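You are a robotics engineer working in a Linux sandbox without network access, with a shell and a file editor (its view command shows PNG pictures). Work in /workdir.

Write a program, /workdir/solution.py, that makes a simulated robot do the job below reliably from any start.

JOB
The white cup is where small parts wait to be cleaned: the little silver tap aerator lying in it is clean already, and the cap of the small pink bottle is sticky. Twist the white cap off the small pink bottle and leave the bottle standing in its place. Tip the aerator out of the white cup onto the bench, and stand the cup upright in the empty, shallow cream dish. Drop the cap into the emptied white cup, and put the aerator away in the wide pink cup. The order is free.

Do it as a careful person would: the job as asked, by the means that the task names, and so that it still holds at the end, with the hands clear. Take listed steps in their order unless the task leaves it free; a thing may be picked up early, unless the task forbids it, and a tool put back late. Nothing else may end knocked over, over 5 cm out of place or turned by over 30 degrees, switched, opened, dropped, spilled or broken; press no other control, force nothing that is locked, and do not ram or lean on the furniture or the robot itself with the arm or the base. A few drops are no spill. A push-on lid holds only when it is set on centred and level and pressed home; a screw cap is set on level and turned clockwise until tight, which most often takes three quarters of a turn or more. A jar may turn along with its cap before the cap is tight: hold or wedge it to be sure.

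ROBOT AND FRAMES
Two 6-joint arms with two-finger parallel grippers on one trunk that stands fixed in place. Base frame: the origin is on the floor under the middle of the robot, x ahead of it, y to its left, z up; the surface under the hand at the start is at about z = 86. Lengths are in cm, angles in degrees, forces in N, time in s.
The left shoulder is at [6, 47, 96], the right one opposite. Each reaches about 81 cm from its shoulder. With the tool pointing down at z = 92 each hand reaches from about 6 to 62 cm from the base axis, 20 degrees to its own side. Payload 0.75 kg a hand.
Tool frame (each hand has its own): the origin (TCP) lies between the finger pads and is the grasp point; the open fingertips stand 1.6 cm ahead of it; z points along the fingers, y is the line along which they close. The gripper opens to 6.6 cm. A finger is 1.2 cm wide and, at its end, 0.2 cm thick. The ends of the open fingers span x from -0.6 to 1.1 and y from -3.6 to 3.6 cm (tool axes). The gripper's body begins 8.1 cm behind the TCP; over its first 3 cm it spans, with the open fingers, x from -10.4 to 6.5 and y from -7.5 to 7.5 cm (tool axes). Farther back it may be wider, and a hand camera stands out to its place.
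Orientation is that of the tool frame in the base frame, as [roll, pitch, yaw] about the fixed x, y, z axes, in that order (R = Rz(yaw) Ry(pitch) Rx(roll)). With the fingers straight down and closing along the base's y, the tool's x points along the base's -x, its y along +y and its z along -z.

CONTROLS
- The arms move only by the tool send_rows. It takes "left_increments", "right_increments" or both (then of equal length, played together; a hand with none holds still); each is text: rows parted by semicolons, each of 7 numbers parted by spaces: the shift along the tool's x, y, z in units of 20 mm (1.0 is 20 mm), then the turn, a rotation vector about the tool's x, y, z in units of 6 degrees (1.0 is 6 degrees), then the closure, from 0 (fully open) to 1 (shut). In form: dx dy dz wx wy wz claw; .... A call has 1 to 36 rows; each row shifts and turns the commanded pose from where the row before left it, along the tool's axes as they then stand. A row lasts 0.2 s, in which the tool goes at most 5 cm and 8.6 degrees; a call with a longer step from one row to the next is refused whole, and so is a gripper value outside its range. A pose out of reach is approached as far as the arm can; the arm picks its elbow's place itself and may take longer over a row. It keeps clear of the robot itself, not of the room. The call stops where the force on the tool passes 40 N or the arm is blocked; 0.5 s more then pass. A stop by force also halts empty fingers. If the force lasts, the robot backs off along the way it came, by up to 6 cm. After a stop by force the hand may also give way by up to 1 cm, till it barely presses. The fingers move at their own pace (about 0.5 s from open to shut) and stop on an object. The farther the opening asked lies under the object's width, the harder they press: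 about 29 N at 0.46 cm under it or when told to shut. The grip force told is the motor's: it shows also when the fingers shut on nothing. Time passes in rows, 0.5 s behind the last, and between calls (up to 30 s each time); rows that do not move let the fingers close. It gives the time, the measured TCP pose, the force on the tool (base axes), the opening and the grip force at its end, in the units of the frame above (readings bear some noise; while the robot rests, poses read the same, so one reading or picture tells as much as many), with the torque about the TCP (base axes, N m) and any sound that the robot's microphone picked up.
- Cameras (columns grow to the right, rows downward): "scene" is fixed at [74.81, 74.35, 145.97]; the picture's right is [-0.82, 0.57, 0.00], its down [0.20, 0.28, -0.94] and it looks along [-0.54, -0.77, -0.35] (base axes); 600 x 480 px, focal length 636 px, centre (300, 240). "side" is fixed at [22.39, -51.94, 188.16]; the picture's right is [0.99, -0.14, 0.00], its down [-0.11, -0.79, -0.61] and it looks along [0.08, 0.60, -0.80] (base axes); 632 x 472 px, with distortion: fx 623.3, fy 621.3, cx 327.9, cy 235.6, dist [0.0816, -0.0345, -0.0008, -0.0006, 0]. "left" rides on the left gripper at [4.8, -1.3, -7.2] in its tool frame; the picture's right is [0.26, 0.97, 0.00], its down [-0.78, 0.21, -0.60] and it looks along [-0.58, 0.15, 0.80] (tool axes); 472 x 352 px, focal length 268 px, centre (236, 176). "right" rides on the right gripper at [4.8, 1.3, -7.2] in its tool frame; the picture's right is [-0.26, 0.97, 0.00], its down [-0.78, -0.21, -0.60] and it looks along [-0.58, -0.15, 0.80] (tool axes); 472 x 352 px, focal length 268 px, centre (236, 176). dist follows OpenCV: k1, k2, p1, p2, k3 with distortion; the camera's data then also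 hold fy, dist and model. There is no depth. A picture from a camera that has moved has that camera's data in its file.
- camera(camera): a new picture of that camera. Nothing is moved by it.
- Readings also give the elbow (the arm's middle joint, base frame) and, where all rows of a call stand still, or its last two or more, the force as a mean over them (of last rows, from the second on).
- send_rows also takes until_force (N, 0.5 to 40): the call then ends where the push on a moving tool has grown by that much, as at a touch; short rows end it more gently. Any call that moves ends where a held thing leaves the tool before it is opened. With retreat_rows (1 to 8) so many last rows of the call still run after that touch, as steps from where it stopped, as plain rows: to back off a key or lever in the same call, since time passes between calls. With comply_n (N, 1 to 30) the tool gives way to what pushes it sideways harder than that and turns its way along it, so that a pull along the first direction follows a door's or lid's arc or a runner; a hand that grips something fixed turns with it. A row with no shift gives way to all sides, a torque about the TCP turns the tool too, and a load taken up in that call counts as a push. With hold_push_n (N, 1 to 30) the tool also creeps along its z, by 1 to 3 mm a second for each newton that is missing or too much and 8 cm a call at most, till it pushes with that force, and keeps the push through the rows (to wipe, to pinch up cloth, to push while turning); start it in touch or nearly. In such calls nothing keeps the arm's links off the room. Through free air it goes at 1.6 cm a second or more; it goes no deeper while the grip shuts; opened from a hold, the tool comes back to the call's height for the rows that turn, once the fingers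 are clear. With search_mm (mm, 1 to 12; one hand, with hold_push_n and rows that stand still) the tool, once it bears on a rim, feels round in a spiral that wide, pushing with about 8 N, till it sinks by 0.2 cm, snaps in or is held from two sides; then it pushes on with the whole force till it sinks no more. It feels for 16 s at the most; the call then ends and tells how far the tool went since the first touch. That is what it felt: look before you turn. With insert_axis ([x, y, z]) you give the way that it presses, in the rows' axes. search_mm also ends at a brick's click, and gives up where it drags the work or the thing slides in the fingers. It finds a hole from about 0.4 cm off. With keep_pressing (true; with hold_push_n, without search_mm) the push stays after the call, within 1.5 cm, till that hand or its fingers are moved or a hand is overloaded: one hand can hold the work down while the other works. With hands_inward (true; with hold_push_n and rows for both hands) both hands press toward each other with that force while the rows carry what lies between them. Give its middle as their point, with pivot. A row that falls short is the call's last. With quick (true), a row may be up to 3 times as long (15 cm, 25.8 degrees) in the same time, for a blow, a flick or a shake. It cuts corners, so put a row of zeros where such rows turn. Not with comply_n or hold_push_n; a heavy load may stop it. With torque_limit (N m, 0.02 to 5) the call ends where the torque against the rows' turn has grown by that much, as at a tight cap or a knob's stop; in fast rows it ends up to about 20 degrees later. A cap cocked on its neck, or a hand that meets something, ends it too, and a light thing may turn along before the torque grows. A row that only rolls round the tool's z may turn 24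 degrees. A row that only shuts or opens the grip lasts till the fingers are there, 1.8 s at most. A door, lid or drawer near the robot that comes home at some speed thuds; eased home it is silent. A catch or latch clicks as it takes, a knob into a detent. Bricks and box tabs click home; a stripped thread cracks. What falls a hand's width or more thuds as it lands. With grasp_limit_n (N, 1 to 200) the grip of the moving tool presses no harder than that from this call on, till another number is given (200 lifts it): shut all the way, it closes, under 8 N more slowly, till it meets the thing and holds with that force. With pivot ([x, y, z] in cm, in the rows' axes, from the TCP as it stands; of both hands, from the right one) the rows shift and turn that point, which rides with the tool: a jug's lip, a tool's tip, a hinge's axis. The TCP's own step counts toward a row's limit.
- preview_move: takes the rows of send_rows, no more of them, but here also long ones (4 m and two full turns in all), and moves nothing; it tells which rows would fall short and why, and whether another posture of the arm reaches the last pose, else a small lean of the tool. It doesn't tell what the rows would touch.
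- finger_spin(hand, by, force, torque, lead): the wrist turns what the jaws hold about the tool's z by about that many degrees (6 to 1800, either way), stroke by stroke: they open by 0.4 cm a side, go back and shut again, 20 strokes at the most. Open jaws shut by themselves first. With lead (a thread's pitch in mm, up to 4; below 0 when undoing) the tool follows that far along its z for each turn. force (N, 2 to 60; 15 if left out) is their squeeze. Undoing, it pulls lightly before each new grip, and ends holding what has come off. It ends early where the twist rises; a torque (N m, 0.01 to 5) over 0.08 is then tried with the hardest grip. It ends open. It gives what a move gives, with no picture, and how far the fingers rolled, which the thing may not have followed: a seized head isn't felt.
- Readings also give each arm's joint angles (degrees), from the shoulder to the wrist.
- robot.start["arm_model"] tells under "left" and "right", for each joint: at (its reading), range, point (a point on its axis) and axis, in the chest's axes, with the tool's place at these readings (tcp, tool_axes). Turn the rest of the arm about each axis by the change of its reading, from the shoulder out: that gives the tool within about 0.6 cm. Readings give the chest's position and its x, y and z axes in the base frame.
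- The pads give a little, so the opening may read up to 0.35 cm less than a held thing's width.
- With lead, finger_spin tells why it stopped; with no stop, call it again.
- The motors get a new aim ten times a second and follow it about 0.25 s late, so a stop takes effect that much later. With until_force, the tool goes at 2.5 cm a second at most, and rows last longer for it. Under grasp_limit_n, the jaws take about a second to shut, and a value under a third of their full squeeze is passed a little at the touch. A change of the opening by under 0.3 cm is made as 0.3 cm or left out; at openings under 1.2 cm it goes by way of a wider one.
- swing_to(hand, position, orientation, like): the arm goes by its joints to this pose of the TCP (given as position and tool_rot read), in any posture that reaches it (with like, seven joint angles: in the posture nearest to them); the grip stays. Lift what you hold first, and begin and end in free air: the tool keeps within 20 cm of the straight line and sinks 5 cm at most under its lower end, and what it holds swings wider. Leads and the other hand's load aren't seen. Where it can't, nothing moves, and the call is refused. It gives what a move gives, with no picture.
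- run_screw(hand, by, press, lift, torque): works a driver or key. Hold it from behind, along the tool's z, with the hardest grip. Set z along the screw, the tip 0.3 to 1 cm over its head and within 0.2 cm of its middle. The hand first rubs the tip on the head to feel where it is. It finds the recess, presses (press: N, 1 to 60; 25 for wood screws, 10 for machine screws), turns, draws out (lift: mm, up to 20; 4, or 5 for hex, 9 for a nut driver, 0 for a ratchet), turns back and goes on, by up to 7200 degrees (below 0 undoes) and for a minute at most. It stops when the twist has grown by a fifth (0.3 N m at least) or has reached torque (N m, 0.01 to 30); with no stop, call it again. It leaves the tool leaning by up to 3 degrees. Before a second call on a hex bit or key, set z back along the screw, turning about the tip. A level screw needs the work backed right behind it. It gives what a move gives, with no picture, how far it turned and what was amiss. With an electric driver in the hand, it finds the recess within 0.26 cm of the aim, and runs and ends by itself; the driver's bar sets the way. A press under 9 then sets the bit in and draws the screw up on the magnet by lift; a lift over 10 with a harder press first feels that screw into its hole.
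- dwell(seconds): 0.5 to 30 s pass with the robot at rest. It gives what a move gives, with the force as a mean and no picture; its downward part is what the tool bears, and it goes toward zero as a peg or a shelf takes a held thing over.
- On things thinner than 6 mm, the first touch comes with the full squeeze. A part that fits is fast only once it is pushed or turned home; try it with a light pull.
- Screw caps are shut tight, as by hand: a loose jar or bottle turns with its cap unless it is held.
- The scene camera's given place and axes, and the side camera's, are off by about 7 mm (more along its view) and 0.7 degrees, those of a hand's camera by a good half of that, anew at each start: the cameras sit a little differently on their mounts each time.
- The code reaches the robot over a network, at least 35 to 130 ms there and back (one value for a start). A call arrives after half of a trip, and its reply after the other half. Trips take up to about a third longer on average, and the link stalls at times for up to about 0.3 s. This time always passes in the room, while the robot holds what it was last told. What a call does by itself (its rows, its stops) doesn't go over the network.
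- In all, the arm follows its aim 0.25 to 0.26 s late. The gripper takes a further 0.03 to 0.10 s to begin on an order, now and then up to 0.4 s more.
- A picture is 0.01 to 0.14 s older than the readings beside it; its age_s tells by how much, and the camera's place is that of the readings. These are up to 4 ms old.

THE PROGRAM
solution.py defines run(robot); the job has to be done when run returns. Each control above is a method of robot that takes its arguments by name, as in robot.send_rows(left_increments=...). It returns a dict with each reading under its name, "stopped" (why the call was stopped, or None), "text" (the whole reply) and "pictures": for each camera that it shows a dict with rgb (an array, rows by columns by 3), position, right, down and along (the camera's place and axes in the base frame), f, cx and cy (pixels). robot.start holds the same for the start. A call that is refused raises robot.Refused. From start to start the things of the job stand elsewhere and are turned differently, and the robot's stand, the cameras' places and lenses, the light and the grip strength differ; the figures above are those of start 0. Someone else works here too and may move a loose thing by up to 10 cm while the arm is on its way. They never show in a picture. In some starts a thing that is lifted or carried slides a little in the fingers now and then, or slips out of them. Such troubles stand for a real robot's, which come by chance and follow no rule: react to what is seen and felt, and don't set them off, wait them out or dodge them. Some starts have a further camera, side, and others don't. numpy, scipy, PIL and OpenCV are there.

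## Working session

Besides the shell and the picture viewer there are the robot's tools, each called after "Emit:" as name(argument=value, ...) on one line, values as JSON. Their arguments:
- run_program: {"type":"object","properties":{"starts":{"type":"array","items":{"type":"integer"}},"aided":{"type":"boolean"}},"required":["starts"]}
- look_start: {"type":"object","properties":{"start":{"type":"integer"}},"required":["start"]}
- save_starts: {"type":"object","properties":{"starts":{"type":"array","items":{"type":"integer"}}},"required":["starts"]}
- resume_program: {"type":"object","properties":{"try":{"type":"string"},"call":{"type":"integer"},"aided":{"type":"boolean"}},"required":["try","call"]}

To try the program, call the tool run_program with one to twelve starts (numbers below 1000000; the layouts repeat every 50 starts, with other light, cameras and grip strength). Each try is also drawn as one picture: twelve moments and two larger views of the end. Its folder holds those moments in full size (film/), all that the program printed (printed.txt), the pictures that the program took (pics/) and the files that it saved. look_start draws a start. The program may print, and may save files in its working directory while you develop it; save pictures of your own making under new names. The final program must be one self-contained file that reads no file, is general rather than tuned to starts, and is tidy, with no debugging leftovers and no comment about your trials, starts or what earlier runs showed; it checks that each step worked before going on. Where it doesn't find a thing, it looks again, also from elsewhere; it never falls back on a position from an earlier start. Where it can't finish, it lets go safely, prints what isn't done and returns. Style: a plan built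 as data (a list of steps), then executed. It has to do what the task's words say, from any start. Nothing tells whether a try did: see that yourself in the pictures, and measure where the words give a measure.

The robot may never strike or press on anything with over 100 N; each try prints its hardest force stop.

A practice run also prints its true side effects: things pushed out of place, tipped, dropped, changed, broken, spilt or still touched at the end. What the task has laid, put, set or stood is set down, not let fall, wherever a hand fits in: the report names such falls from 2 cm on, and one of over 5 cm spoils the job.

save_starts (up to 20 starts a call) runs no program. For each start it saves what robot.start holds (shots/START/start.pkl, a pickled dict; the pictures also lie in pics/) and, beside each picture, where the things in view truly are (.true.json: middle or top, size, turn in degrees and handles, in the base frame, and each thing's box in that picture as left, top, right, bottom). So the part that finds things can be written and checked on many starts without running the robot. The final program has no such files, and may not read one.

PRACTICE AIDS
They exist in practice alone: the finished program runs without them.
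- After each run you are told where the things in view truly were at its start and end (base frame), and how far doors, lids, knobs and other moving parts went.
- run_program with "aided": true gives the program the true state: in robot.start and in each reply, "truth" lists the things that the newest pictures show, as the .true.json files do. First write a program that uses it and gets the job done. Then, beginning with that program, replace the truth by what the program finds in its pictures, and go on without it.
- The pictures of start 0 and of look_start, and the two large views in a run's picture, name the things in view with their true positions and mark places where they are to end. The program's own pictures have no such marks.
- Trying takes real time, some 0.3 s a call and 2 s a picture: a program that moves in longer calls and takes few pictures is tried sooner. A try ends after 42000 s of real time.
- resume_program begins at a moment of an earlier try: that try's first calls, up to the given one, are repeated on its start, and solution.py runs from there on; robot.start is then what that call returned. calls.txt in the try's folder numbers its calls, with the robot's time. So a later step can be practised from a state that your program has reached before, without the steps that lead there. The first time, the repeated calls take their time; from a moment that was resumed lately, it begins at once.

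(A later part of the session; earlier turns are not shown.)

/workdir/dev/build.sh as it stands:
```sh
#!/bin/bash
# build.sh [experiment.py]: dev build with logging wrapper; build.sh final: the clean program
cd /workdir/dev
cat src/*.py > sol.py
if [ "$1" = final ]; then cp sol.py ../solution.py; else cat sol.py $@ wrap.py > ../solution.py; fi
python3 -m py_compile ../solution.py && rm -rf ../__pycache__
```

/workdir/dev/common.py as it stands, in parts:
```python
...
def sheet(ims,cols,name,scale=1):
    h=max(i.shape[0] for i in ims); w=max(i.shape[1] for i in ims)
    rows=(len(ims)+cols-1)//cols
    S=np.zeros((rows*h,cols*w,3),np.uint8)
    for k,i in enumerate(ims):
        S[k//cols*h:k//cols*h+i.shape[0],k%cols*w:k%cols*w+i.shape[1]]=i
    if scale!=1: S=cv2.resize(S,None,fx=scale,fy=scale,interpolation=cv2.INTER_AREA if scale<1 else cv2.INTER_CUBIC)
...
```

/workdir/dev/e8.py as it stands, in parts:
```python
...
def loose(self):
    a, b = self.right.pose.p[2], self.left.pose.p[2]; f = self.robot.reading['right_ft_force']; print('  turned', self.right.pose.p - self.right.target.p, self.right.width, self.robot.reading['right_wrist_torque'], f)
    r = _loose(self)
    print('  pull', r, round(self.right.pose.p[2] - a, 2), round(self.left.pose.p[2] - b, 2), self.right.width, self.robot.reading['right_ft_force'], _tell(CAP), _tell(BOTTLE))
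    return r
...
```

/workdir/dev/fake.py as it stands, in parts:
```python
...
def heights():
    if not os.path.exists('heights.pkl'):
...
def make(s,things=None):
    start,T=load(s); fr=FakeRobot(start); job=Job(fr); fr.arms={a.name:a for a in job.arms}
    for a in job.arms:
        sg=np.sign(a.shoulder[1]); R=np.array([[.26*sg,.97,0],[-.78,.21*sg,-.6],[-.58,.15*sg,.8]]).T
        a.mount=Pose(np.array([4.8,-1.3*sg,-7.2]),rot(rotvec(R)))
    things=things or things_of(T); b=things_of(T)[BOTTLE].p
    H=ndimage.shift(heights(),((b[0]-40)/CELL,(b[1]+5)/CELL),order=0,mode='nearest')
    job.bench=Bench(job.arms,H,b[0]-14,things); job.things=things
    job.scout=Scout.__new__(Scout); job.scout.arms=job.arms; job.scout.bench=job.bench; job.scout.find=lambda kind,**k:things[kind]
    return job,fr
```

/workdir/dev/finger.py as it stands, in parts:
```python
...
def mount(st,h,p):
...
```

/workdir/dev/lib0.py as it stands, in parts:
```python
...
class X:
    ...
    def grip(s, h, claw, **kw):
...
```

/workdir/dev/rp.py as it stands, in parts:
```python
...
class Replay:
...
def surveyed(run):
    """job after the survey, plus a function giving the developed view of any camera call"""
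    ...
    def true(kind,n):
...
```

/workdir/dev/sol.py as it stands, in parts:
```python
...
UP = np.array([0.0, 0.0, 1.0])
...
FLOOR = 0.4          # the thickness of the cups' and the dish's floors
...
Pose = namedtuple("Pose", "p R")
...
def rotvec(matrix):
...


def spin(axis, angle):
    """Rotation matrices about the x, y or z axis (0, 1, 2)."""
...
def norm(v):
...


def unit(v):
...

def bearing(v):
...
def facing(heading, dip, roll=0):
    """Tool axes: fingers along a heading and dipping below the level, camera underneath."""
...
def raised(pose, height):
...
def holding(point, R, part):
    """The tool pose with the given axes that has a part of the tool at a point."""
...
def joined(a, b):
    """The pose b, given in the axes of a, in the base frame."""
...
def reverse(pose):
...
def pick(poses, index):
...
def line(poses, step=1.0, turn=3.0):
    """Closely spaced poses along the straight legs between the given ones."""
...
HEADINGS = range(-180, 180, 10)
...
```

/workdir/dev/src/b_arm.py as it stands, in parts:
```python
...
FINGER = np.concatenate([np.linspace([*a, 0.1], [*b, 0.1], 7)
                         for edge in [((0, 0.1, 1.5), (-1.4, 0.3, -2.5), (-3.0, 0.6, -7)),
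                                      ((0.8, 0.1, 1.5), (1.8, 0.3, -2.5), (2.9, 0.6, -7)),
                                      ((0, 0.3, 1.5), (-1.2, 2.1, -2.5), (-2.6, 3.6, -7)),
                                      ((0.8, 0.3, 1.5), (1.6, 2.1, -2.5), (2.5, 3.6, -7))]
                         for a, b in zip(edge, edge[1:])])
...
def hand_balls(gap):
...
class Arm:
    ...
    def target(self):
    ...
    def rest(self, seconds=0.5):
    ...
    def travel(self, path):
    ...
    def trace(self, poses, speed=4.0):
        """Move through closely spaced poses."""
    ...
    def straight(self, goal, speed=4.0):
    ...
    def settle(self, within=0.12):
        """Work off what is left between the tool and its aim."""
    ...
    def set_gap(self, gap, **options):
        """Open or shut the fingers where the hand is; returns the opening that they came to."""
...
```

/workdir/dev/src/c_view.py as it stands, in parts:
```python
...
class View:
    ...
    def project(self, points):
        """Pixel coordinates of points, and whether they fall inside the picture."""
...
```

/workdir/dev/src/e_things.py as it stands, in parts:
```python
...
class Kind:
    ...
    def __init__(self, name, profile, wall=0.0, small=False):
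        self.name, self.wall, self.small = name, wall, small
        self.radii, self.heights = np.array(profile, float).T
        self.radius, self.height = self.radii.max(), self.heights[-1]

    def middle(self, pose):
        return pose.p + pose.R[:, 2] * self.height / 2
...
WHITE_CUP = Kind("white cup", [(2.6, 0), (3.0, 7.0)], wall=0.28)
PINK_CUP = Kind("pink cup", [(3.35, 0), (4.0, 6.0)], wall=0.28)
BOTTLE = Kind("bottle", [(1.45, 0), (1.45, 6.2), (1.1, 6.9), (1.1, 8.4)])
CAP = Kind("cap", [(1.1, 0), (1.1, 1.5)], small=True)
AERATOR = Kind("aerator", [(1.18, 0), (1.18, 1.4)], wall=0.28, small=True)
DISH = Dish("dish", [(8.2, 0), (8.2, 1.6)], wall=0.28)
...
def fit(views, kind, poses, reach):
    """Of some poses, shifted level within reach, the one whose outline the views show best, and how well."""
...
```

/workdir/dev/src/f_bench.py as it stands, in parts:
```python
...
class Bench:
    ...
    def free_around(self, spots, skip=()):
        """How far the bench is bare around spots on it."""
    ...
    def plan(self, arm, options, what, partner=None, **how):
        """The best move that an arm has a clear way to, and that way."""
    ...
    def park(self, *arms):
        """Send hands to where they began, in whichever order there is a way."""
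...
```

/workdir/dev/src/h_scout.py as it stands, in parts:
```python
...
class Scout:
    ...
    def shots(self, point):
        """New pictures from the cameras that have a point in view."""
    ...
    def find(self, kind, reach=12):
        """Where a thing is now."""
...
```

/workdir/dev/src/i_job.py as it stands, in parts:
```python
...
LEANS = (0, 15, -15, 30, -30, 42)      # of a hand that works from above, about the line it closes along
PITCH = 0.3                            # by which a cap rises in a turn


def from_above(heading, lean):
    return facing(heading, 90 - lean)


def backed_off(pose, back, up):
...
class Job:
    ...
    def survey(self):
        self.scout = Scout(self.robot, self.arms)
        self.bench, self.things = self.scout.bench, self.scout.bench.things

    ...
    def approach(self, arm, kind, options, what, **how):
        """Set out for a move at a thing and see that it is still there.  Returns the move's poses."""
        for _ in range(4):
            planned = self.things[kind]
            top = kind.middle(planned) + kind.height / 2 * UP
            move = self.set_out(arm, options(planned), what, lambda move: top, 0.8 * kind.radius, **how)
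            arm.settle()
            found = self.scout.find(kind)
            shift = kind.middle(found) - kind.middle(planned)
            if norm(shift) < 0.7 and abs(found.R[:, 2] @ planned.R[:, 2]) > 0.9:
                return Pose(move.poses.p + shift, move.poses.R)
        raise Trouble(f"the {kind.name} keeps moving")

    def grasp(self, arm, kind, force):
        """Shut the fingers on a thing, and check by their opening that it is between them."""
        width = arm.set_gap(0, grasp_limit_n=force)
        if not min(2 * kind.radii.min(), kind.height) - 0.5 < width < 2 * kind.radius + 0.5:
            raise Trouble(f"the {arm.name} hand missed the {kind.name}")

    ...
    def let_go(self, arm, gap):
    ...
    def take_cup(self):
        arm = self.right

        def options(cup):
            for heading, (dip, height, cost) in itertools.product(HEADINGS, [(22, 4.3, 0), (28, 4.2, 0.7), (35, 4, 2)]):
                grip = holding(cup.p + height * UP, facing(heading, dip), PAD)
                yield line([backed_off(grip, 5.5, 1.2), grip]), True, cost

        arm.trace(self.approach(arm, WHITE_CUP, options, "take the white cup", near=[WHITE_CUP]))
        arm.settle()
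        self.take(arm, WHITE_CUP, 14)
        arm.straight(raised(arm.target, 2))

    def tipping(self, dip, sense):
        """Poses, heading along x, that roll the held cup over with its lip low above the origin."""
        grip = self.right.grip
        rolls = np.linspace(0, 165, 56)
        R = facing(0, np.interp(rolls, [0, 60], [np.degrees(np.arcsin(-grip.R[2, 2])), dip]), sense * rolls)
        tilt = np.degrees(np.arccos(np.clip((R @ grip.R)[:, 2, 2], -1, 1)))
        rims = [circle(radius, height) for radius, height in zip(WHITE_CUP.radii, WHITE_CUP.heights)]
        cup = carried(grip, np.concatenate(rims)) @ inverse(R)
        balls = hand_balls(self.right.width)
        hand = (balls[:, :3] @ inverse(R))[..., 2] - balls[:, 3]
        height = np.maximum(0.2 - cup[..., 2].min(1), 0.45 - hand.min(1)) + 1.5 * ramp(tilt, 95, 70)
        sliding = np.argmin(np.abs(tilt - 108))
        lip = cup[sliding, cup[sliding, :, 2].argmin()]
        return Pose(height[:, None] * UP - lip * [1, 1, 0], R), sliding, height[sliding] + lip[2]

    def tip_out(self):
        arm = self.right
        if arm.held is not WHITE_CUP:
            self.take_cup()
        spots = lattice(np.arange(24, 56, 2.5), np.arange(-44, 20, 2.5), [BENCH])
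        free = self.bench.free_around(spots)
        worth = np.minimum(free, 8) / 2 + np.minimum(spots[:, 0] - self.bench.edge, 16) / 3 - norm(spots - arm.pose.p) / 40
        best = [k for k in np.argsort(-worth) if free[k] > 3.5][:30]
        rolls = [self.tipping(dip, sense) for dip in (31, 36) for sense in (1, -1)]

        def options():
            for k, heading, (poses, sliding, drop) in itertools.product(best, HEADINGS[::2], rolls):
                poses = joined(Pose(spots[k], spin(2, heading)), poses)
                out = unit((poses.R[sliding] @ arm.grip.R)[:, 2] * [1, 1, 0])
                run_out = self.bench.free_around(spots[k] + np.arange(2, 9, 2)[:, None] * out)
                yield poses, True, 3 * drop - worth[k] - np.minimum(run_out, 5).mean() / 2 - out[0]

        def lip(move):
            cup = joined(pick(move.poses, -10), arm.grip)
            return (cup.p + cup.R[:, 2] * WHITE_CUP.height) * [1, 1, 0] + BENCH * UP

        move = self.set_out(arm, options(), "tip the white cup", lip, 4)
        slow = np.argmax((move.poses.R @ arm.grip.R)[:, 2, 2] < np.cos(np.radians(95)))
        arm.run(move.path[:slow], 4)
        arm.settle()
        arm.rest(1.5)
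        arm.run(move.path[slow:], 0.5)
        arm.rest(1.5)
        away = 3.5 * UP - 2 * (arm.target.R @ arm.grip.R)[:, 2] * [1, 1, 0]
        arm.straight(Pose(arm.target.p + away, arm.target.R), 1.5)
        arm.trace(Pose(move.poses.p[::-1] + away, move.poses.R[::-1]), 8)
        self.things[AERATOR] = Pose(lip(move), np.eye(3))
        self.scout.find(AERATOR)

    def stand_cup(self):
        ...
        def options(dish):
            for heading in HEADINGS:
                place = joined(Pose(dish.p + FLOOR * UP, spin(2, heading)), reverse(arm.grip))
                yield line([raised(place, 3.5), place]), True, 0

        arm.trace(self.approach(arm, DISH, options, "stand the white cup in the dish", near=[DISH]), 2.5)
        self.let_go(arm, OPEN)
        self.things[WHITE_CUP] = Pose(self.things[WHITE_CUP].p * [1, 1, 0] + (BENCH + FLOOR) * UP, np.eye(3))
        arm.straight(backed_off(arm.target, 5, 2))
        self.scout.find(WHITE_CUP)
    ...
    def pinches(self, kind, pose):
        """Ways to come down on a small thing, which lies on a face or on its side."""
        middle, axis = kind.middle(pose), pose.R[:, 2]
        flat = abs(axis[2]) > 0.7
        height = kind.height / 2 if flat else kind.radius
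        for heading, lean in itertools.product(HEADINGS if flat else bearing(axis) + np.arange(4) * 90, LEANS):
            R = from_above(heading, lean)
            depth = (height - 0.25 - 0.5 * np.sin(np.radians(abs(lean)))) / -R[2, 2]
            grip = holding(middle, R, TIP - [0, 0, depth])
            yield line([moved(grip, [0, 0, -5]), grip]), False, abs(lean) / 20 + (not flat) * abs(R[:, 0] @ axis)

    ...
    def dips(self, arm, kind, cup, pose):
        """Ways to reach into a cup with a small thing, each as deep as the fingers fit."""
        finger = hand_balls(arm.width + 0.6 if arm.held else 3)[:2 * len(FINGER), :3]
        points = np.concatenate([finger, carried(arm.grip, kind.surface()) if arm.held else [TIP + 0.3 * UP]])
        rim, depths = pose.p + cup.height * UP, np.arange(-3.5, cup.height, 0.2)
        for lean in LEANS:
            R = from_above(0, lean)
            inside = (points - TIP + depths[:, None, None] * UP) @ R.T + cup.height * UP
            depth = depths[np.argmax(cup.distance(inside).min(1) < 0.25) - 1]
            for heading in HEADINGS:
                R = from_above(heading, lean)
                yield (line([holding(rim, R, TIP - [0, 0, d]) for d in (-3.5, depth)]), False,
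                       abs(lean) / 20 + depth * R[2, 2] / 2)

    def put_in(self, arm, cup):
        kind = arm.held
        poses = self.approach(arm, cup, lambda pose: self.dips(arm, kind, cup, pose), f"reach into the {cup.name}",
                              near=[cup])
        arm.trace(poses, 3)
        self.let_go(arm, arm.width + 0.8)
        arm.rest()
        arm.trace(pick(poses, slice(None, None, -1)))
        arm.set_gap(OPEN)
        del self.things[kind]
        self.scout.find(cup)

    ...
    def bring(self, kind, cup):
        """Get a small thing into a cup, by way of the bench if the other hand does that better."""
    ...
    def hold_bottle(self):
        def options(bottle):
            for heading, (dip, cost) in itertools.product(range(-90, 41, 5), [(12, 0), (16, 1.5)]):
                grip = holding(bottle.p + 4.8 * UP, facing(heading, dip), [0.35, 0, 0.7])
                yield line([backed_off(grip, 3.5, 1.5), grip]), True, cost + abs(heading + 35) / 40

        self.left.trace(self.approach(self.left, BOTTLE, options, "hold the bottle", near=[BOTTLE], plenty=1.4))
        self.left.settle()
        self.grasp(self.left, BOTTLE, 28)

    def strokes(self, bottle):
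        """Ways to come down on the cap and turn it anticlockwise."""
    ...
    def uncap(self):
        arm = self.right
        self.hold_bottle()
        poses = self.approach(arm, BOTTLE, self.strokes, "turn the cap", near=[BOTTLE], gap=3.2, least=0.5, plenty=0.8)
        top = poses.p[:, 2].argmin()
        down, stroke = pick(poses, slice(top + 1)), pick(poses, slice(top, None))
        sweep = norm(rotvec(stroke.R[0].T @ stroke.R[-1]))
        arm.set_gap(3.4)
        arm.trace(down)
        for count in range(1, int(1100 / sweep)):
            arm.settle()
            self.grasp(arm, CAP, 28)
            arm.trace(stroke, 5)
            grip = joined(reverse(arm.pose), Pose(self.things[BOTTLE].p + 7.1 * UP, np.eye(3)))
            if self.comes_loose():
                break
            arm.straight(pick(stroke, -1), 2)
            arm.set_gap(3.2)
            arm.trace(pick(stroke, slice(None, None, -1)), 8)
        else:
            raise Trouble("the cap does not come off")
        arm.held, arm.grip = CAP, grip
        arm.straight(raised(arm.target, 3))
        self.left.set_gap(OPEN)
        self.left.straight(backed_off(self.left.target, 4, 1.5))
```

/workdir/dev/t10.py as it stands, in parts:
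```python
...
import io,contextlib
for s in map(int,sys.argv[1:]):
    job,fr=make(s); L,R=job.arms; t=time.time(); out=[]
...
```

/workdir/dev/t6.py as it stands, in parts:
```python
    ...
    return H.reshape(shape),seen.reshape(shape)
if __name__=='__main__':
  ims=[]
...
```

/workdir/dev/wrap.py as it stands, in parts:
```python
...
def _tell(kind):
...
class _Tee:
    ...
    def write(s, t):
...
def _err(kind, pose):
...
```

```bash
cd /workdir/dev; python3 - <<'EOF'
def sub(path, old, new):
    s=open(path).read(); assert s.count(old)==1,(path,old,s.count(old)); open(path,'w').write(s.replace(old,new))
J='src/i_job.py'
sub(J,'self.scout.bench, self.scout.bench.things','self.scout.bench, self.scout.things')
sub(J,'''            arm.settle()
            found = self.scout.find(kind)
            shift = kind.middle(found) - kind.middle(planned)
            if norm(shift) < 0.7 and abs(found.R[:, 2] @ planned.R[:, 2]) > 0.9:
''','''            arm.settle()
            found = self.scout.find(kind)
            shift = kind.middle(found) - kind.middle(planned)
            ready = np.abs(arm.aim - move.path[0]).max() < 1
            if ready and norm(shift) < 0.7 and abs(found.R[:, 2] @ planned.R[:, 2]) > 0.9:
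''')
sub(J,'''        if not min(2 * kind.radii.min(), kind.height) - 0.5 < width < 2 * kind.radius + 0.5:
''','''        if not kind.least_width < width < 2 * kind.radius + 0.5:
''')
sub('src/e_things.py','''        self.radius, self.height = self.radii.max(), self.heights[-1]
''','''        self.radius, self.height = self.radii.max(), self.heights[-1]
        self.least_width = min(2 * self.radii.min(), self.height) - 0.5       # that fingers read on it
''')
sub(J,'np.maximum(0.2 - cup','np.maximum(0.4 - cup')
sub(J,'''        worth = np.minimum(free, 8) / 2 + np.minimum(spots[:, 0] - self.bench.edge, 16) / 3 - norm(spots - arm.pose.p) / 40
        best = [k for k in np.argsort(-worth) if free[k] > 3.5][:30]
''','''        inland = spots[:, 0] - self.bench.edge
        worth = np.minimum(free, 8) / 2 + np.minimum(inland, 14) / 4 - norm(spots - arm.pose.p) / 40
        best = [k for k in np.argsort(-worth) if free[k] > 3.5][:30]
''')
sub(J,'''                out = unit((poses.R[sliding] @ arm.grip.R)[:, 2] * [1, 1, 0])
                run_out = self.bench.free_around(spots[k] + np.arange(2, 9, 2)[:, None] * out)
                yield poses, True, 3 * drop - worth[k] - np.minimum(run_out, 5).mean() / 2 - out[0]
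''','''                run_out = spots[k] + RUN_OUT @ spin(2, bearing((poses.R[sliding] @ arm.grip.R)[:, 2])).T
                brink = max(self.bench.edge + 5 - run_out[:, 0].min(), 0)
                yield poses, True, 3 * drop + brink - worth[k] - np.minimum(self.bench.free_around(run_out), 4).mean()
''')
sub(J,'''PITCH = 0.3                            # by which a cap rises in a turn
''','''PITCH = 0.3                            # by which a cap rises in a turn
SLACK = 0.55                           # by which the fingers open inside a cup

# Where a small round thing may roll to when it leaves a cup's lip along x.
RUN_OUT = np.concatenate([np.linspace(0.25, 1, 4)[:, None] * far * spin(2, side * angle)[:, 0]
                          for angle, far in ((8, 14), (28, 13), (52, 10), (90, 7)) for side in (1, -1)])
''')
sub(J,'arm.run(move.path[slow:], 0.5)','arm.run(move.path[slow:], 1)')
sub(J,'''        self.things[AERATOR] = Pose(lip(move), np.eye(3))
        self.scout.find(AERATOR)
''','''        self.things[AERATOR] = Pose(lip(move) - 2 * away * [1, 1, 0], np.eye(3))
        self.scout.find(AERATOR, 16)
''')
sub(J,'''place = joined(Pose(dish.p + FLOOR * UP, spin(2, heading)), reverse(arm.grip))
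                yield line([raised(place, 3.5), place]), True, 0

        arm.trace(self.approach(arm, DISH, options, "stand the white cup in the dish", near=[DISH]), 2.5)
''','''place = joined(Pose(dish.p + FLOOR * UP, spin(2, heading)), reverse(arm.grip))
                yield line([raised(place, 3.5), place]), True, 0

        arm.trace(self.approach(arm, DISH, options, "stand the white cup in the dish", near=[DISH]), 2.5)
        arm.settle()
        arm.straight(raised(arm.target, -0.35), 1)
''')
sub(J,'depth = (height - 0.25 - 0.5','depth = (height - 0.4 - 0.5')
sub(J,'''        finger = hand_balls(arm.width + 0.6 if arm.held else 3)[:2 * len(FINGER), :3]
''','''        finger = hand_balls(2 * kind.radius + SLACK)[:2 * len(FINGER), :3]
''')
sub(J,'min(1) < 0.25) - 1]','min(1) < 0.3) - 1]')
sub(J,'''        arm.trace(poses, 3)
        self.let_go(arm, arm.width + 0.8)
        arm.rest()
        arm.trace(pick(poses, slice(None, None, -1)))
''','''        arm.trace(poses, 3)
        arm.settle()
        self.let_go(arm, 2 * kind.radius + SLACK)
        arm.rest(1)
        arm.set_gap(2 * kind.radius - 0.5)
        arm.trace(pick(poses, slice(None, None, -1)))
''')
sub(J,'''        self.grasp(self.left, BOTTLE, 28)
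''','''        self.grasp(self.left, BOTTLE, 28)
''')
sub(J,'''        poses = self.approach(arm, BOTTLE, self.strokes, "turn the cap", near=[BOTTLE], gap=3.2, least=0.5, plenty=0.8)
        top = poses.p[:, 2].argmin()
''','''        cap = raised(self.things[BOTTLE], BOTTLE.height - CAP.height)
        move, way = self.bench.plan(arm, self.strokes(self.things[BOTTLE]), "turn the cap",
                                    near=[BOTTLE], gap=3.2, least=0.5, plenty=0.8)
        arm.travel(way)
        arm.settle()
        seen, match = fit(self.scout.shots(cap.p), CAP, [cap], 0.75)
        print('  cap seen', seen.p - cap.p, match, _err(CAP, seen))
        poses = Pose(move.poses.p + seen.p - cap.p, move.poses.R)
        top = poses.p[:, 2].argmin()
''')
sub(J,'''        arm = self.right
        self.hold_bottle()
''','''        arm = self.right
        self.hold_bottle()
''')
sub(J,'''Pose(self.things[BOTTLE].p + 7.1 * UP, np.eye(3)))''','''seen)''')
EOF
cat > e9.py <<'EOF'

_loose = Job.comes_loose
def loose(self):
    a, b = self.right.pose.p[2], self.left.pose.p[2]; r = self.robot.reading
    print('  turned miss', self.right.pose.p - self.right.target.p, rotvec(self.right.pose.R @ self.right.target.R.T), self.right.width, r['right_wrist_torque'])
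    r = _loose(self)
    self.robot.camera(camera='right')
    print('  pull', r, round(self.right.pose.p[2] - a, 2), round(self.left.pose.p[2] - b, 2), self.right.width, 'cap', _tell(CAP), 'bottle', _tell(BOTTLE))
    return r
Job.comes_loose = loose

def peek(job, cup):
    p = job.things[cup].p
    for arm in sorted(job.arms, key=lambda a: norm(a.shoulder - p)):
        sight = unit(arm.mount.R @ np.array([0, -0.4, 1]))
        def options():
            for heading, dip, far in itertools.product(HEADINGS, (95, 100, 105, 110), (22, 26, 30)):
                pose = holding(p, facing(heading, dip), arm.mount.p + far * sight)
                yield pick(pose, None), False, far / 20 + 100 * (1 + (pose.R @ sight)[2])
        try:
            move, way = job.bench.plan(arm, options(), 'peek', least=2)
        except Trouble: continue
        arm.travel(way); arm.rest(); job.robot.camera(camera=arm.name); print('PEEK', cup.name, -(move.poses.R[0] @ sight)); return

def run(robot):
    job = Job(robot); job.survey()
    job.tip_out()
    job.stand_cup()
    peek(job, WHITE_CUP); peek(job, PINK_CUP)
    job.bring(AERATOR, PINK_CUP)
    peek(job, PINK_CUP)
    job.bench.park(*job.arms)
    job.uncap()
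    job.bring(CAP, WHITE_CUP)
    peek(job, WHITE_CUP)
    job.scout.find(BOTTLE)
    job.bench.park(*job.arms)
EOF
sed -i 's/job.scout.arms=job.arms;/job.scout.arms=job.arms; job.scout.things=things; job.scout.shots=lambda p:[];/; s/lambda kind,\*\*k:things/lambda kind,*a,**k:things/' fake.py
./build.sh e9.py; cat off.py | head -20; sed -i 's/^for s in map(int,sys.argv\[1:\]):/import sol; sol._err=lambda *a:0; sol.print=lambda *a:0\nfor s in map(int,sys.argv[1:]):/' t10.py; (timeout 500 python3 t10.py 0 1 2 3 > /tmp/a.txt 2>&1 &  timeout 500 python3 t10.py 4 5 6 7 > /tmp/b.txt 2>&1; wait; cat /tmp/a.txt /tmp/b.txt)
```

```text
"""offline harness: rebuild arms/views/calibration from a logged run"""
import importlib, pickle, sys, os, subprocess, types
subprocess.run('cat src/*.py > sol.py', shell=True, cwd='/workdir/dev')
import sol
from sol import *
from common import load, sheet, calls, ring, poly
np.set_printoptions(precision=2, suppress=True, linewidth=200)
class Stub:
    def __init__(s, start): s.start = start
def rebuild(run, upto=None, fixed=('scene','side')):
    start, cs = calls(run)
    robot = Stub(start); arms = {n: Arm(robot, n) for n in ('left', 'right')}
    views = []
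    for name in fixed:
        if name in start['pictures']:
            p = start['pictures'][name]; v = View(p, camera_pose(p)); v.given = v.pose; v.call = 0; views.append(v)
    pics = {n: [] for n in arms}
    for k, (n, kw, r) in enumerate(cs[:upto]):
        if n == 'camera':
            c = kw['camera']
0 r:take 1.9; r:tip 1.6 [ 37. -15.]; r:stand 1.9; l:pick 1.9; l:reach 3.1 z88.9; l:hold 0.9; r:turn 0.8 n24; r:reach 4.4 z92.1 | time 14 76 665
1 r:take 1.9; r:tip 1.6 [ 40. -28.]; r:stand 1.8; r:pick 1.9; r:set 1.6 [28.  0.]; l:pick 2.0; l:reach 4.0 z88.9; l:hold 0.9; r:turn 0.8 n24; r:reach 4.8 z91.9 | time 18 95 943
2 r:take 1.9; r:tip 1.6 [ 37. -10.]; r:stand 1.7; l:pick 1.9; l:reach 3.0 z88.9; l:hold 0.9; r:turn 0.8 n24; r:reach 5.1 z92.1 | time 14 78 772
3 r:take 2.8; r:tip 1.6 [ 42. -28.]; r:stand 1.9; r:pick 1.9; r:set 1.6 [33.  0.]; l:pick 2.0; l:reach 4.0 z88.9; l:hold 0.9; r:turn 0.8 n24; r:reach 4.3 z92.1 | time 16 95 868
4 r:take 1.9; r:tip 1.6 [ 45. -11.]; r:stand 1.9; l:pick 1.9; l:reach 3.3 z88.9; l:hold 0.9; r:turn 0.7 n16; r:reach 5.4 z92.6 | time 12 76 643
5 r:take 1.9; r:tip 1.6 [ 37. -10.]; r:stand 1.8; l:pick 1.9; l:reach 3.0 z88.9; l:hold 0.9; r:turn 0.8 n24; r:reach 5.0 z91.8 | time 15 79 798
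6 r:take 1.9; r:tip 1.6 [ 45. -23.]; r:stand 1.5; r:pick 1.9; r:set 1.6 [33.  0.]; l:pick 2.0; l:reach 4.0 z88.9; l:hold 0.9; r:turn 0.8 n24; r:reach 5.0 z91.8 | time 16 92 852
7 r:take 1.9; r:tip 1.6 [ 45. -16.]; r:stand 1.5; l:pick 0.6; l:reach 3.1 z88.9; l:hold 0.9; r:turn 0.8 n24; r:reach 5.0 z91.8 | time 13 75 726
```

Emit:
run_program(starts=[0,51,54], aided=true)

```text
start 0: the program ran to its end; ended at 183 s after 89 calls; force stops 0; side effects: rinse cup is still touched; picture: runs/010_start0/film.png
truly, at the start (base frame, cm): mini rose water bottle middle [35.0, 0.0, 90.0], turned -90.0 degrees; rinsing cup middle [25.5, -11.0, 89.5], turned -115.0 degrees; care bench front strip top [33.0, 12.0, 86.0], turned -90.0 degrees; trinket dish middle [50.9, -10.9, 86.8], turned 81.0 degrees; mini rose water bottle cap middle [35.0, 0.0, 93.7], turned -90.0 degrees; tap aerator middle [25.5, -11.0, 87.1], turned -115.0 degrees; mixing cup middle [33.1, 10.9, 89.0], turned 147.0 degrees; battery tester spring contact middle [30.1, -47.6, 89.0], slid to -0.0 (shut 0.0, open 0.3); battery tester test button middle [34.8, -53.0, 88.2], slid to -0.0 (shut 0.0, open 0.2); battery tester middle [33.2, -50.0, 87.8], turned -90.0 degrees; tablet crusher lever middle [53.0, -32.6, 94.8], turned to -70.0 degrees (shut -70.0, open 8.0); calcium tablet middle [51.0, -48.8, 86.7], turned -90.0 degrees; calcium tablet middle [51.0, -52.0, 86.7], turned -90.0 degrees; tablet dish middle [51.0, -52.0, 86.6], turned -90.0 degrees; calcium tablet middle [51.0, -55.2, 86.7], turned -90.0 degrees; saline pod middle [53.2, 46.3, 86.9], turned -3.0 degrees
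truly, at the end (base frame, cm): mini rose water bottle middle [35.0, 0.0, 90.0], turned -90.0 degrees; rinsing cup middle [36.4, -10.8, 95.2], turned -105.0 degrees; care bench front strip top [33.0, 12.0, 86.0], turned -90.0 degrees; trinket dish middle [50.9, -10.9, 86.8], turned 81.0 degrees; mini rose water bottle cap middle [35.0, 0.0, 93.7], turned -90.0 degrees; tap aerator middle [36.6, -20.3, 87.1], turned 94.0 degrees; mixing cup middle [33.1, 10.9, 89.0], turned 147.0 degrees; rechargeable battery middle [51.0, -23.0, 86.7], turned -105.0 degrees; tooth mug middle [53.0, 3.0, 90.8], turned -90.0 degrees; rechargeable battery middle [57.0, -23.0, 86.7], turned -80.0 degrees; electric toothbrush button middle [51.3, 13.0, 96.0], slid to -0.0 (shut 0.0, open 0.2); tablet crusher lever middle [53.0, -32.6, 94.8], turned to -70.0 degrees (shut -70.0, open 8.0); electric toothbrush middle [53.0, 13.0, 96.9], turned -90.0 degrees; tablet crusher middle [53.0, -36.0, 87.6], turned 0.0 degrees; cordless water flosser dial middle [66.3, -12.0, 88.0], turned to 0.0 degrees (shut 0.0, open 120.0); cordless water flosser middle [72.0, -12.0, 95.2], turned -90.0 degrees
truly, parts that move: battery tester spring contact slides from 0 (shut) to 3 (open) mm: -0 at the start, -0 to -0 on the way, -0 at the end; battery tester test button slides from 0 (shut) to 2 (open) mm: -0 at the start, -0 to -0 on the way, -0 at the end; tablet crusher lever turns from -70 (shut) to 8 (open) degrees: -70 at the start, -70 to -70 on the way, -70 at the end; electric toothbrush button slides from 0 (shut) to 2 (open) mm: -0 at the start, -0 to -0 on the way, -0 at the end; roller heater lid turns from 0 (shut) to 105 (open) degrees: -0 at the start, -0 to -0 on the way, -0 at the end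; roller heater switch turns from -7 (shut) to 7 (open) degrees: -7 at the start, -7 to -7 on the way, -7 at the end; cordless water flosser dial turns from 0 (shut) to 120 (open) degrees: 0 at the start, 0 to 0 on the way, 0 at the end; battery charger switch turns from -7 (shut) to 7 (open) degrees: -7 at the start, -7 to -7 on the way, -7 at the end

[89] real 298 cpu 23

start 51: the program ran to its end; ended at 541 s after 312 calls; force stops 0; side effects: none; picture: runs/010_start51/film.png
truly, at the start (base frame, cm): mini rose water bottle middle [35.0, -5.0, 90.0], turned -90.0 degrees; rinsing cup middle [39.1, -33.8, 89.5], turned 163.0 degrees; care bench front strip top [33.0, 7.0, 86.0], turned -90.0 degrees; trinket dish middle [51.3, -16.4, 86.8], turned 171.0 degrees; mini rose water bottle cap middle [35.0, -5.0, 93.7], turned -90.0 degrees; tap aerator middle [39.1, -33.8, 87.1], turned 163.0 degrees; mixing cup middle [36.5, 7.7, 89.0], turned -170.0 degrees; battery tester spring contact middle [30.1, -52.6, 89.0], slid to -0.0 (shut 0.0, open 0.3); battery tester middle [33.2, -55.0, 87.8], turned -90.0 degrees; battery tester test button middle [34.8, -58.0, 88.2], slid to -0.0 (shut 0.0, open 0.2); tablet crusher lever middle [53.0, -37.6, 94.8], turned to -70.0 degrees (shut -70.0, open 8.0); calcium tablet middle [51.0, -53.8, 86.7], turned -90.0 degrees; saline pod middle [53.2, 48.5, 86.9], turned -4.0 degrees; saline pod middle [53.2, 44.9, 86.9], turned -1.0 degrees; saline pod middle [53.2, 41.3, 86.9], turned -3.0 degrees; calcium tablet middle [51.0, -57.0, 86.7], turned -90.0 degrees
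truly, at the end (base frame, cm): mini rose water bottle middle [35.0, -5.3, 90.0], turned -91.0 degrees; rinsing cup middle [51.5, -16.1, 89.9], turned -176.0 degrees; care bench front strip top [33.0, 7.0, 86.0], turned -90.0 degrees; trinket dish middle [51.3, -16.4, 86.8], turned 171.0 degrees; mixing cup middle [36.5, 7.7, 89.0], turned -170.0 degrees; battery tester spring contact middle [30.1, -52.6, 89.0], slid to -0.0 (shut 0.0, open 0.3); battery tester middle [33.2, -55.0, 87.8], turned -90.0 degrees; battery tester test button middle [34.8, -58.0, 88.2], slid to -0.0 (shut 0.0, open 0.2); tablet crusher lever middle [53.0, -37.6, 94.8], turned to -70.0 degrees (shut -70.0, open 8.0); calcium tablet middle [51.0, -53.8, 86.7], turned -90.0 degrees; saline pod middle [53.2, 48.5, 86.9], turned -4.0 degrees; saline pod middle [53.2, 44.9, 86.9], turned -1.0 degrees; saline pod middle [53.2, 41.3, 86.9], turned -3.0 degrees; calcium tablet middle [51.0, -57.0, 86.7], turned -90.0 degrees; saline pod tray middle [53.0, 43.0, 86.9], turned -87.0 degrees; tablet dish middle [51.0, -57.0, 86.6], turned -90.0 degrees
truly, parts that move: battery tester spring contact slides from 0 (shut) to 3 (open) mm: -0 at the start, -0 to -0 on the way, -0 at the end; battery tester test button slides from 0 (shut) to 2 (open) mm: -0 at the start, -0 to -0 on the way, -0 at the end; tablet crusher lever turns from -70 (shut) to 8 (open) degrees: -70 at the start, -70 to -70 on the way, -70 at the end; electric toothbrush button slides from 0 (shut) to 2 (open) mm: -0 at the start, -0 to -0 on the way, -0 at the end; roller heater lid turns from 0 (shut) to 105 (open) degrees: -0 at the start, -0 to -0 on the way, -0 at the end; roller heater switch turns from -7 (shut) to 7 (open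) degrees: -7 at the start, -7 to -7 on the way, -7 at the end; cordless water flosser dial turns from 0 (shut) to 120 (open) degrees: 0 at the start, 0 to 0 on the way, 0 at the end; battery charger switch turns from -7 (shut) to 7 (open) degrees: -7 at the start, -7 to -7 on the way, -7 at the end
[310]   locate bottle 3 views [35.29 -5.35 86.  ] [0.78] err [ 0.29 -0.05  0.2 ] tilt 0 @310
[312] real 902 cpu 39

start 54: the program ran to its end; ended at 239 s after 129 calls; force stops 0; side effects: rinse cup is still touched; picture: runs/010_start54/film.png
truly, at the start (base frame, cm): mini rose water bottle middle [40.0, 0.0, 90.0], turned -90.0 degrees; rinsing cup middle [35.6, -9.5, 89.5], turned -83.0 degrees; care bench front strip top [38.0, 12.0, 86.0], turned -90.0 degrees; trinket dish middle [60.9, -10.3, 86.8], turned -51.0 degrees; mini rose water bottle cap middle [40.0, 0.0, 93.7], turned -90.0 degrees; tap aerator middle [35.6, -9.5, 87.1], turned -83.0 degrees; mixing cup middle [43.9, 12.6, 89.0], turned -71.0 degrees; battery tester test button middle [39.8, -53.0, 88.2], slid to -0.0 (shut 0.0, open 0.2); battery tester middle [38.2, -50.0, 87.8], turned -90.0 degrees; tablet crusher lever middle [58.0, -32.6, 94.8], turned to -70.0 degrees (shut -70.0, open 8.0); calcium tablet middle [56.0, -48.8, 86.7], turned -90.0 degrees; calcium tablet middle [56.0, -52.0, 86.7], turned -90.0 degrees; tablet dish middle [56.0, -52.0, 86.6], turned -90.0 degrees; calcium tablet middle [56.0, -55.2, 86.7], turned -90.0 degrees; saline pod middle [58.2, 46.3, 86.9], turned -3.0 degrees; saline pod middle [58.2, 49.9, 86.9], turned -1.0 degrees
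truly, at the end (base frame, cm): mini rose water bottle middle [40.0, 0.0, 90.0], turned -90.0 degrees; rinsing cup middle [46.3, -9.7, 94.2], turned -74.0 degrees; care bench front strip top [38.0, 12.0, 86.0], turned -90.0 degrees; trinket dish middle [60.9, -10.3, 86.8], turned -51.0 degrees; mini rose water bottle cap middle [40.0, 0.0, 93.7], turned -90.0 degrees; tap aerator middle [41.4, -16.6, 87.1], turned 80.0 degrees; mixing cup middle [43.9, 12.6, 89.0], turned -71.0 degrees; tooth mug middle [58.0, 3.0, 90.8], turned -90.0 degrees; rechargeable battery middle [56.0, -23.0, 86.7], turned -105.0 degrees; rechargeable battery middle [62.0, -23.0, 86.7], turned -80.0 degrees; batteries drawer middle [46.9, -14.8, 72.2], slid to 0.0 (shut 0.0, open 37.0); electric toothbrush button middle [56.3, 13.0, 96.0], slid to -0.0 (shut 0.0, open 0.2); electric toothbrush middle [58.0, 13.0, 96.9], turned -90.0 degrees; tablet crusher lever middle [58.0, -32.6, 94.8], turned to -70.0 degrees (shut -70.0, open 8.0); cordless water flosser dial middle [71.3, -12.0, 88.0], turned to 0.0 degrees (shut 0.0, open 120.0); tablet crusher middle [58.0, -36.0, 87.6], turned 0.0 degrees
truly, parts that move: battery tester test button slides from 0 (shut) to 2 (open) mm: -0 at the start, -0 to -0 on the way, -0 at the end; tablet crusher lever turns from -70 (shut) to 8 (open) degrees: -70 at the start, -70 to -70 on the way, -70 at the end; electric toothbrush button slides from 0 (shut) to 2 (open) mm: -0 at the start, -0 to -0 on the way, -0 at the end; roller heater lid turns from 0 (shut) to 105 (open) degrees: -0 at the start, -0 to -0 on the way, -0 at the end; roller heater switch turns from -7 (shut) to 7 (open) degrees: -7 at the start, -7 to -7 on the way, -7 at the end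; battery tester spring contact slides from 0 (shut) to 3 (open) mm: -0 at the start, -0 to -0 on the way, -0 at the end; cordless water flosser dial turns from 0 (shut) to 120 (open) degrees: 0 at the start, 0 to 0 on the way, 0 at the end; battery charger switch turns from -7 (shut) to 7 (open) degrees: -7 at the start, -7 to -7 on the way, -7 at the end

[129] real 395 cpu 25
```

```bash
cd /workdir; cut -c1-190 runs/010_start51/out.txt; for s in 0 54; do echo; grep -v '^\[[0-9]*\]   *File\|^ *File\|^    ' runs/010_start$s/out.txt | cut -c1-170 | tail -12; done
```

```text
[55]   locate dish 18 views [ 51.71 -16.31  86.  ] [0.86] err [0.41 0.09 0.  ] tilt 0 @55
[55]   locate white cup 18 views [ 39.36 -33.76  86.  ] [1.01] err [0.26 0.04 0.  ] tilt 0 @55
[55]   locate pink cup 18 views [36.75  8.   86.  ] [1.32] err [0.25 0.3  0.  ] tilt 0 @55
[55]   locate bottle 18 views [35.13 -4.84 86.  ] [1.02] err [0.13 0.16 0.2 ] tilt 0 @55
[55] == tip_out
[55] == take_cup
[55]  plan right: take the white cup room 1.9 q [ 53.  14. 135.  95. -67. -35.] at [ 39.2 -33.7  90.7]
[67]   locate white cup 3 views [ 39.36 -33.91  86.  ] [1.04] err [ 0.26 -0.11  0.  ] tilt 0 @67
[71]  grasp 5.41 12.2 miss [ 0.08  0.03 -0.  ]
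[72]  plan right: tip the white cup room 1.6 q [ 42.   7. 133.  95. -45. 112.] at [ 42.6 -33.5  90.3]
[91]   locate aerator 3 views [ 30.21 -30.27  87.18] [0.72] err [ 0.21 -0.07  0.08] tilt 90 @91
[91] == stand_cup
[91]  plan right: stand the white cup in the dish room 1.8 q [ 51.  32.  99.  88. -53. -56.] at [ 51.6 -16.2  91.1]
[103]   locate dish 3 views [ 51.66 -16.31  86.  ] [0.58] err [0.36 0.09 0.  ] tilt 0 @103
[107]  let go white cup at [ 51.74 -16.32  89.85] w 5.39
[113]   locate white cup 3 views [ 51.96 -16.15  86.4 ] [1.01] err [0.36 0.05 0.  ] tilt 0 @113
[113]  plan right: peek room 5.1 q [  40.   27.   65.  -11.   77. -141.] at [ 48.7 -16.   99.9]
[118] PEEK white cup [-0.02 -0.07  1.  ]
[118]  plan left: peek room 6.0 q [  60.   18.   79.  -11.   75. -114.] at [33.2  7.9 99.6]
[122] PEEK pink cup [-0.02  0.07  1.  ]
[122] == pick_up right aerator
[122]  plan right: pick up the aerator room 1.9 q [  36.    1.  126.   -1.   54. -101.] at [ 30.4 -29.5  88. ]
[132]   locate aerator 4 views [ 30.49 -30.52  87.18] [0.48] err [ 0.49 -0.32  0.08] tilt 90 @132
[139]  grasp 1.33 13.3 miss [ 0.06  0.1  -0.09]
[140] == hand_over
[140]  plan right: set down the aerator room 1.5 q [63. 39. 66. -1. 76. 97.] at [29.8 -0.3 88. ]
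[150]  let go aerator at [29.65  0.07 87.38] w 1.33
[158]   locate aerator 4 views [29.24 -0.48 87.18] [0.48] err [0.04 0.22 0.08] tilt 90 @158
[158] == pick_up left aerator
[158]  plan left: pick up the aerator room 1.8 q [63. 40. 64.  2. 76. 21.] at [30.  -0.3 88. ]
[168]   locate aerator 4 views [29.67 -0.78 87.18] [0.45] err [0.32 0.03 0.08] tilt 90 @168
[175]  grasp 1.33 14.8 miss [ 0.08 -0.05 -0.08]
[176] == put_in left pink cup
[176]  plan left: reach into the pink cup room 4.1 q [  52.   31.   75.    2.   74. -125.] at [36.3  8.  90.5]
[188]   locate pink cup 4 views [36.7   7.84 86.  ] [1.03] err [0.2  0.14 0.  ] tilt 0 @188
[190]  let go aerator at [36.75  7.88 89.8 ] w 1.33
[200]   locate pink cup 4 views [36.73  7.92 86.  ] [1.06] err [0.23 0.22 0.  ] tilt 0 @200
[200]  plan left: peek room 3.6 q [  61.   21.   74.  -12.   79. -104.] at [33.2  7.2 99.6]
[203] PEEK pink cup [-0.03  0.06  1.  ]
[205] == uncap
[205] == hold_bottle
[205]  plan left: hold the bottle room 0.8 q [ 72.  34. 103.  56. -48. -32.] at [34.6 -4.5 91.3]
[217]   locate bottle 3 views [35.09 -4.92 86.  ] [1.06] err [0.09 0.08 0.2 ] tilt 0 @217
[221]  grasp 2.74 26.1 miss [ 0.04 -0.02 -0.07]
[221]  plan right: turn the cap room 0.8 q [55. 34. 61. -1. 86. 54.] at [35.5 -4.9 94.9]
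[229]   cap seen [-0.08 -0.15  0.  ] 0.4666761729004706 [ 0.11  0.03 -0.15] tilt 0 @229
[234]  grasp 2.06 26.4 miss [ 0.09  0.04 -0.06]
[235]   turned miss [ 0.02 -0.03 -0.06] [-0.1   0.26  0.05] 2.06 [-0.37, 0.18, -0.05]
[237]   pull False 0.35 0.36 2.06 cap [34.8, -5.2, 94.3] yaw 0.0 tilt 1 @237 bottle [34.8, -5.3, 90.5] yaw -90.0 tilt 1 @237
[243]  grasp 2.06 26.3 miss [ 0.02 -0.03 -0.  ]
[244]   turned miss [-0.1  -0.08  0.  ] [-0.02 -0.16 -0.42] 2.06 [0.37, -0.18, -0.07]
[246]   pull False 0.21 0.23 2.06 cap [34.7, -5.3, 94.3] yaw 90.0 tilt 1 @246 bottle [34.8, -5.3, 90.4] yaw -90.0 tilt 1 @246
[251]  grasp 2.06 26.1 miss [-0.05 -0.05  0.02]
[252]   turned miss [-0.13 -0.07  0.  ] [ 0.03 -0.07 -0.33] 2.06 [-0.11, -0.07, -0.04]
[254]   pull False 0.2 0.22 2.06 cap [34.7, -5.3, 94.5] yaw 179.0 tilt 1 @254 bottle [34.8, -5.3, 90.5] yaw -91.0 tilt 1 @254
[260]  grasp 2.57 26.3 miss [-0.    0.06 -0.1 ]
[261]   turned miss [-0.17  0.05 -0.18] [-0.24  0.23 -1.24] 2.64 [0.42, -0.11, -0.19]
[263]   pull False 0.39 0.22 2.36 cap [34.9, -5.0, 94.5] yaw 180.0 tilt 3 @263 bottle [35.0, -5.2, 90.5] yaw -90.0 tilt 3 @263
[268]  grasp 2.06 26.1 miss [-0.01  0.04  0.01]
[269]   turned miss [-0.08  0.02 -0.06] [-0.07  0.12 -0.44] 2.06 [0.32, -0.24, -0.03]
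[272]   pull True 1.16 0.03 2.06 cap [34.7, -5.1, 95.4] yaw -88.0 tilt 1 @272 bottle [34.8, -5.2, 90.2] yaw -91.0 tilt 3 @272
[275] == put_in right white cup
[275]  plan right: reach into the white cup room 4.8 q [ 34.  44.  47.  -1.  91. 162.] at [ 51.7 -16.5  93.5]
[290]   locate white cup 4 views [ 51.87 -15.97  86.4 ] [0.8] err [0.27 0.23 0.  ] tilt 0 @290
[292]  let go cap at [ 51.75 -15.97  92.18] w 2.01
[302]   locate white cup 4 views [ 51.71 -15.97  86.4 ] [0.81] err [0.21 0.13 0.  ] tilt 0 @302
[302]  plan right: peek room 5.1 q [  40.   27.   66.  -11.   77. -140.] at [ 48.5 -15.8  99.9]
[306] PEEK white cup [-0.02 -0.07  1.  ]
[310]   locate bottle 3 views [35.29 -5.35 86.  ] [0.78] err [ 0.29 -0.05  0.2 ] tilt 0 @310
[312] real 902 cpu 39

[55] == take_cup
[55]  plan right: take the white cup room 1.9 q [ 34.  18. 127. -88. -62.  43.] at [ 25.6 -11.3  90.7]
[66]   locate white cup 3 views [ 25.46 -11.08  86.  ] [1.33] err [-0.04 -0.08  0.  ] tilt 0 @66
[72]  grasp 5.4 13.6 miss [-0.15 -0.02  0.04]
[73]  plan right: tip the white cup room 1.6 q [  26.   29.   96. -119.  -70. -102.] at [ 36.8 -12.8  90.2]
[89]   locate aerator 3 views [50.15 -8.05 87.58] [0.56] err [12.87 12.43  0.48] tilt 90 @89
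[89] == stand_cup
[89] TROUBLE the right hand has no room to stand the white cup in the dish
[89] Traceback (most recent call last):
<run_path>.Trouble: the right hand has no room to stand the white cup in the dish

[89] real 298 cpu 23

[67]   locate white cup 3 views [35.52 -9.91 86.  ] [1.35] err [-0.08 -0.41  0.  ] tilt 0 @67
[71]  grasp 5.4 14.1 miss [0.1  0.01 0.  ]
[72]  plan right: tip the white cup room 1.6 q [ 58.  27. 100. 108. -47.  98.] at [ 44.8 -10.5  90.2]
[91]   locate aerator 3 views [40.05 -1.7  87.18] [0.47] err [-0.65 14.9   0.08] tilt 90 @91
[96]   locate aerator 6 views [40.53 -2.38 87.18] [0.37] err [-1.05 14.9   0.08] tilt 90 @96
[101]   locate aerator 9 views [ 42.1  -17.25  87.18] [0.4] err [ 0.02 -0.47  0.08] tilt 90 @101
[129]   locate aerator 10 views [ 59.03 -31.28  87.18] [0.4] err [ 17.28 -14.07   0.08] tilt 90 @129
[129] TROUBLE the aerator is nowhere to be seen
[129] Traceback (most recent call last):
<run_path>.Trouble: the aerator is nowhere to be seen

[129] real 395 cpu 25
```

```bash
cd /workdir/dev; cat > t18.py <<'EOF'
from rp import *
def crop(v,p,half=4.0,S=150):
    uv,ok=v.project(np.array(p,float)); r=half*v.focal/norm(p-v.pose.p)
    M=np.array([[S/2/r,0,S/2-(uv[0]-.5)*S/2/r],[0,S/2/r,S/2-(uv[1]-.5)*S/2/r]])
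    im=cv2.warpAffine(v.rgb,M,(S,S),flags=cv2.INTER_CUBIC); fr=cv2.warpAffine(v.free,M,(S,S))
    im[(fr<128)&((np.indices(fr.shape).sum(0)%6)==0)]=(255,0,0)
    cv2.putText(im,'%s %d'%(v.name[:2],v.n),(2,12),0,.4,(255,255,0)); return im
if __name__=='__main__':
    ims=[]
    job,view=surveyed('010_start0'); V=[view(n) for n in (87,88,89)]
    ims+=[crop(v,np.array(job.true(AERATOR,89)['centre'])) for v in V]+[crop(v,np.array([50.15,-8.05,87.3])) for v in V]
    job,view=surveyed('010_start54'); print(job.groups)
    V=[view(n) for g in job.groups[1:4] for n in g]
    print([job.true(AERATOR,v.n)['centre'] for v in V])
    ims+=[crop(v,np.array(job.true(AERATOR,v.n)['centre'])) for v in V]+[crop(v,np.array([40.05,-1.7,87.18])) for v in V[:3]]
    job,view=surveyed('010_start51')
    V=[view(n) for g in job.groups[4:] for n in g if n in (*range(89,92),*range(129,133),*range(155,159),*range(165,169))]
    ims+=[crop(v,np.array(job.true(AERATOR,v.n)['centre'])) for v in V]
    sheet(ims,6,'a.png')
EOF
python3 t18.py
```

```text
[[65, 66, 67], [89, 90, 91], [94, 95, 96], [99, 100, 101], [104], [107], [110], [113], [116], [119], [123], [126], [128, 129]]
[[41.4, -16.6, 87.1], [41.4, -16.6, 87.1], [41.4, -16.6, 87.1], [41.4, -16.6, 87.1], [41.4, -16.6, 87.1], [41.4, -16.6, 87.1], [41.4, -16.6, 87.1], [41.4, -16.6, 87.1], [41.4, -16.6, 87.1]]
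```

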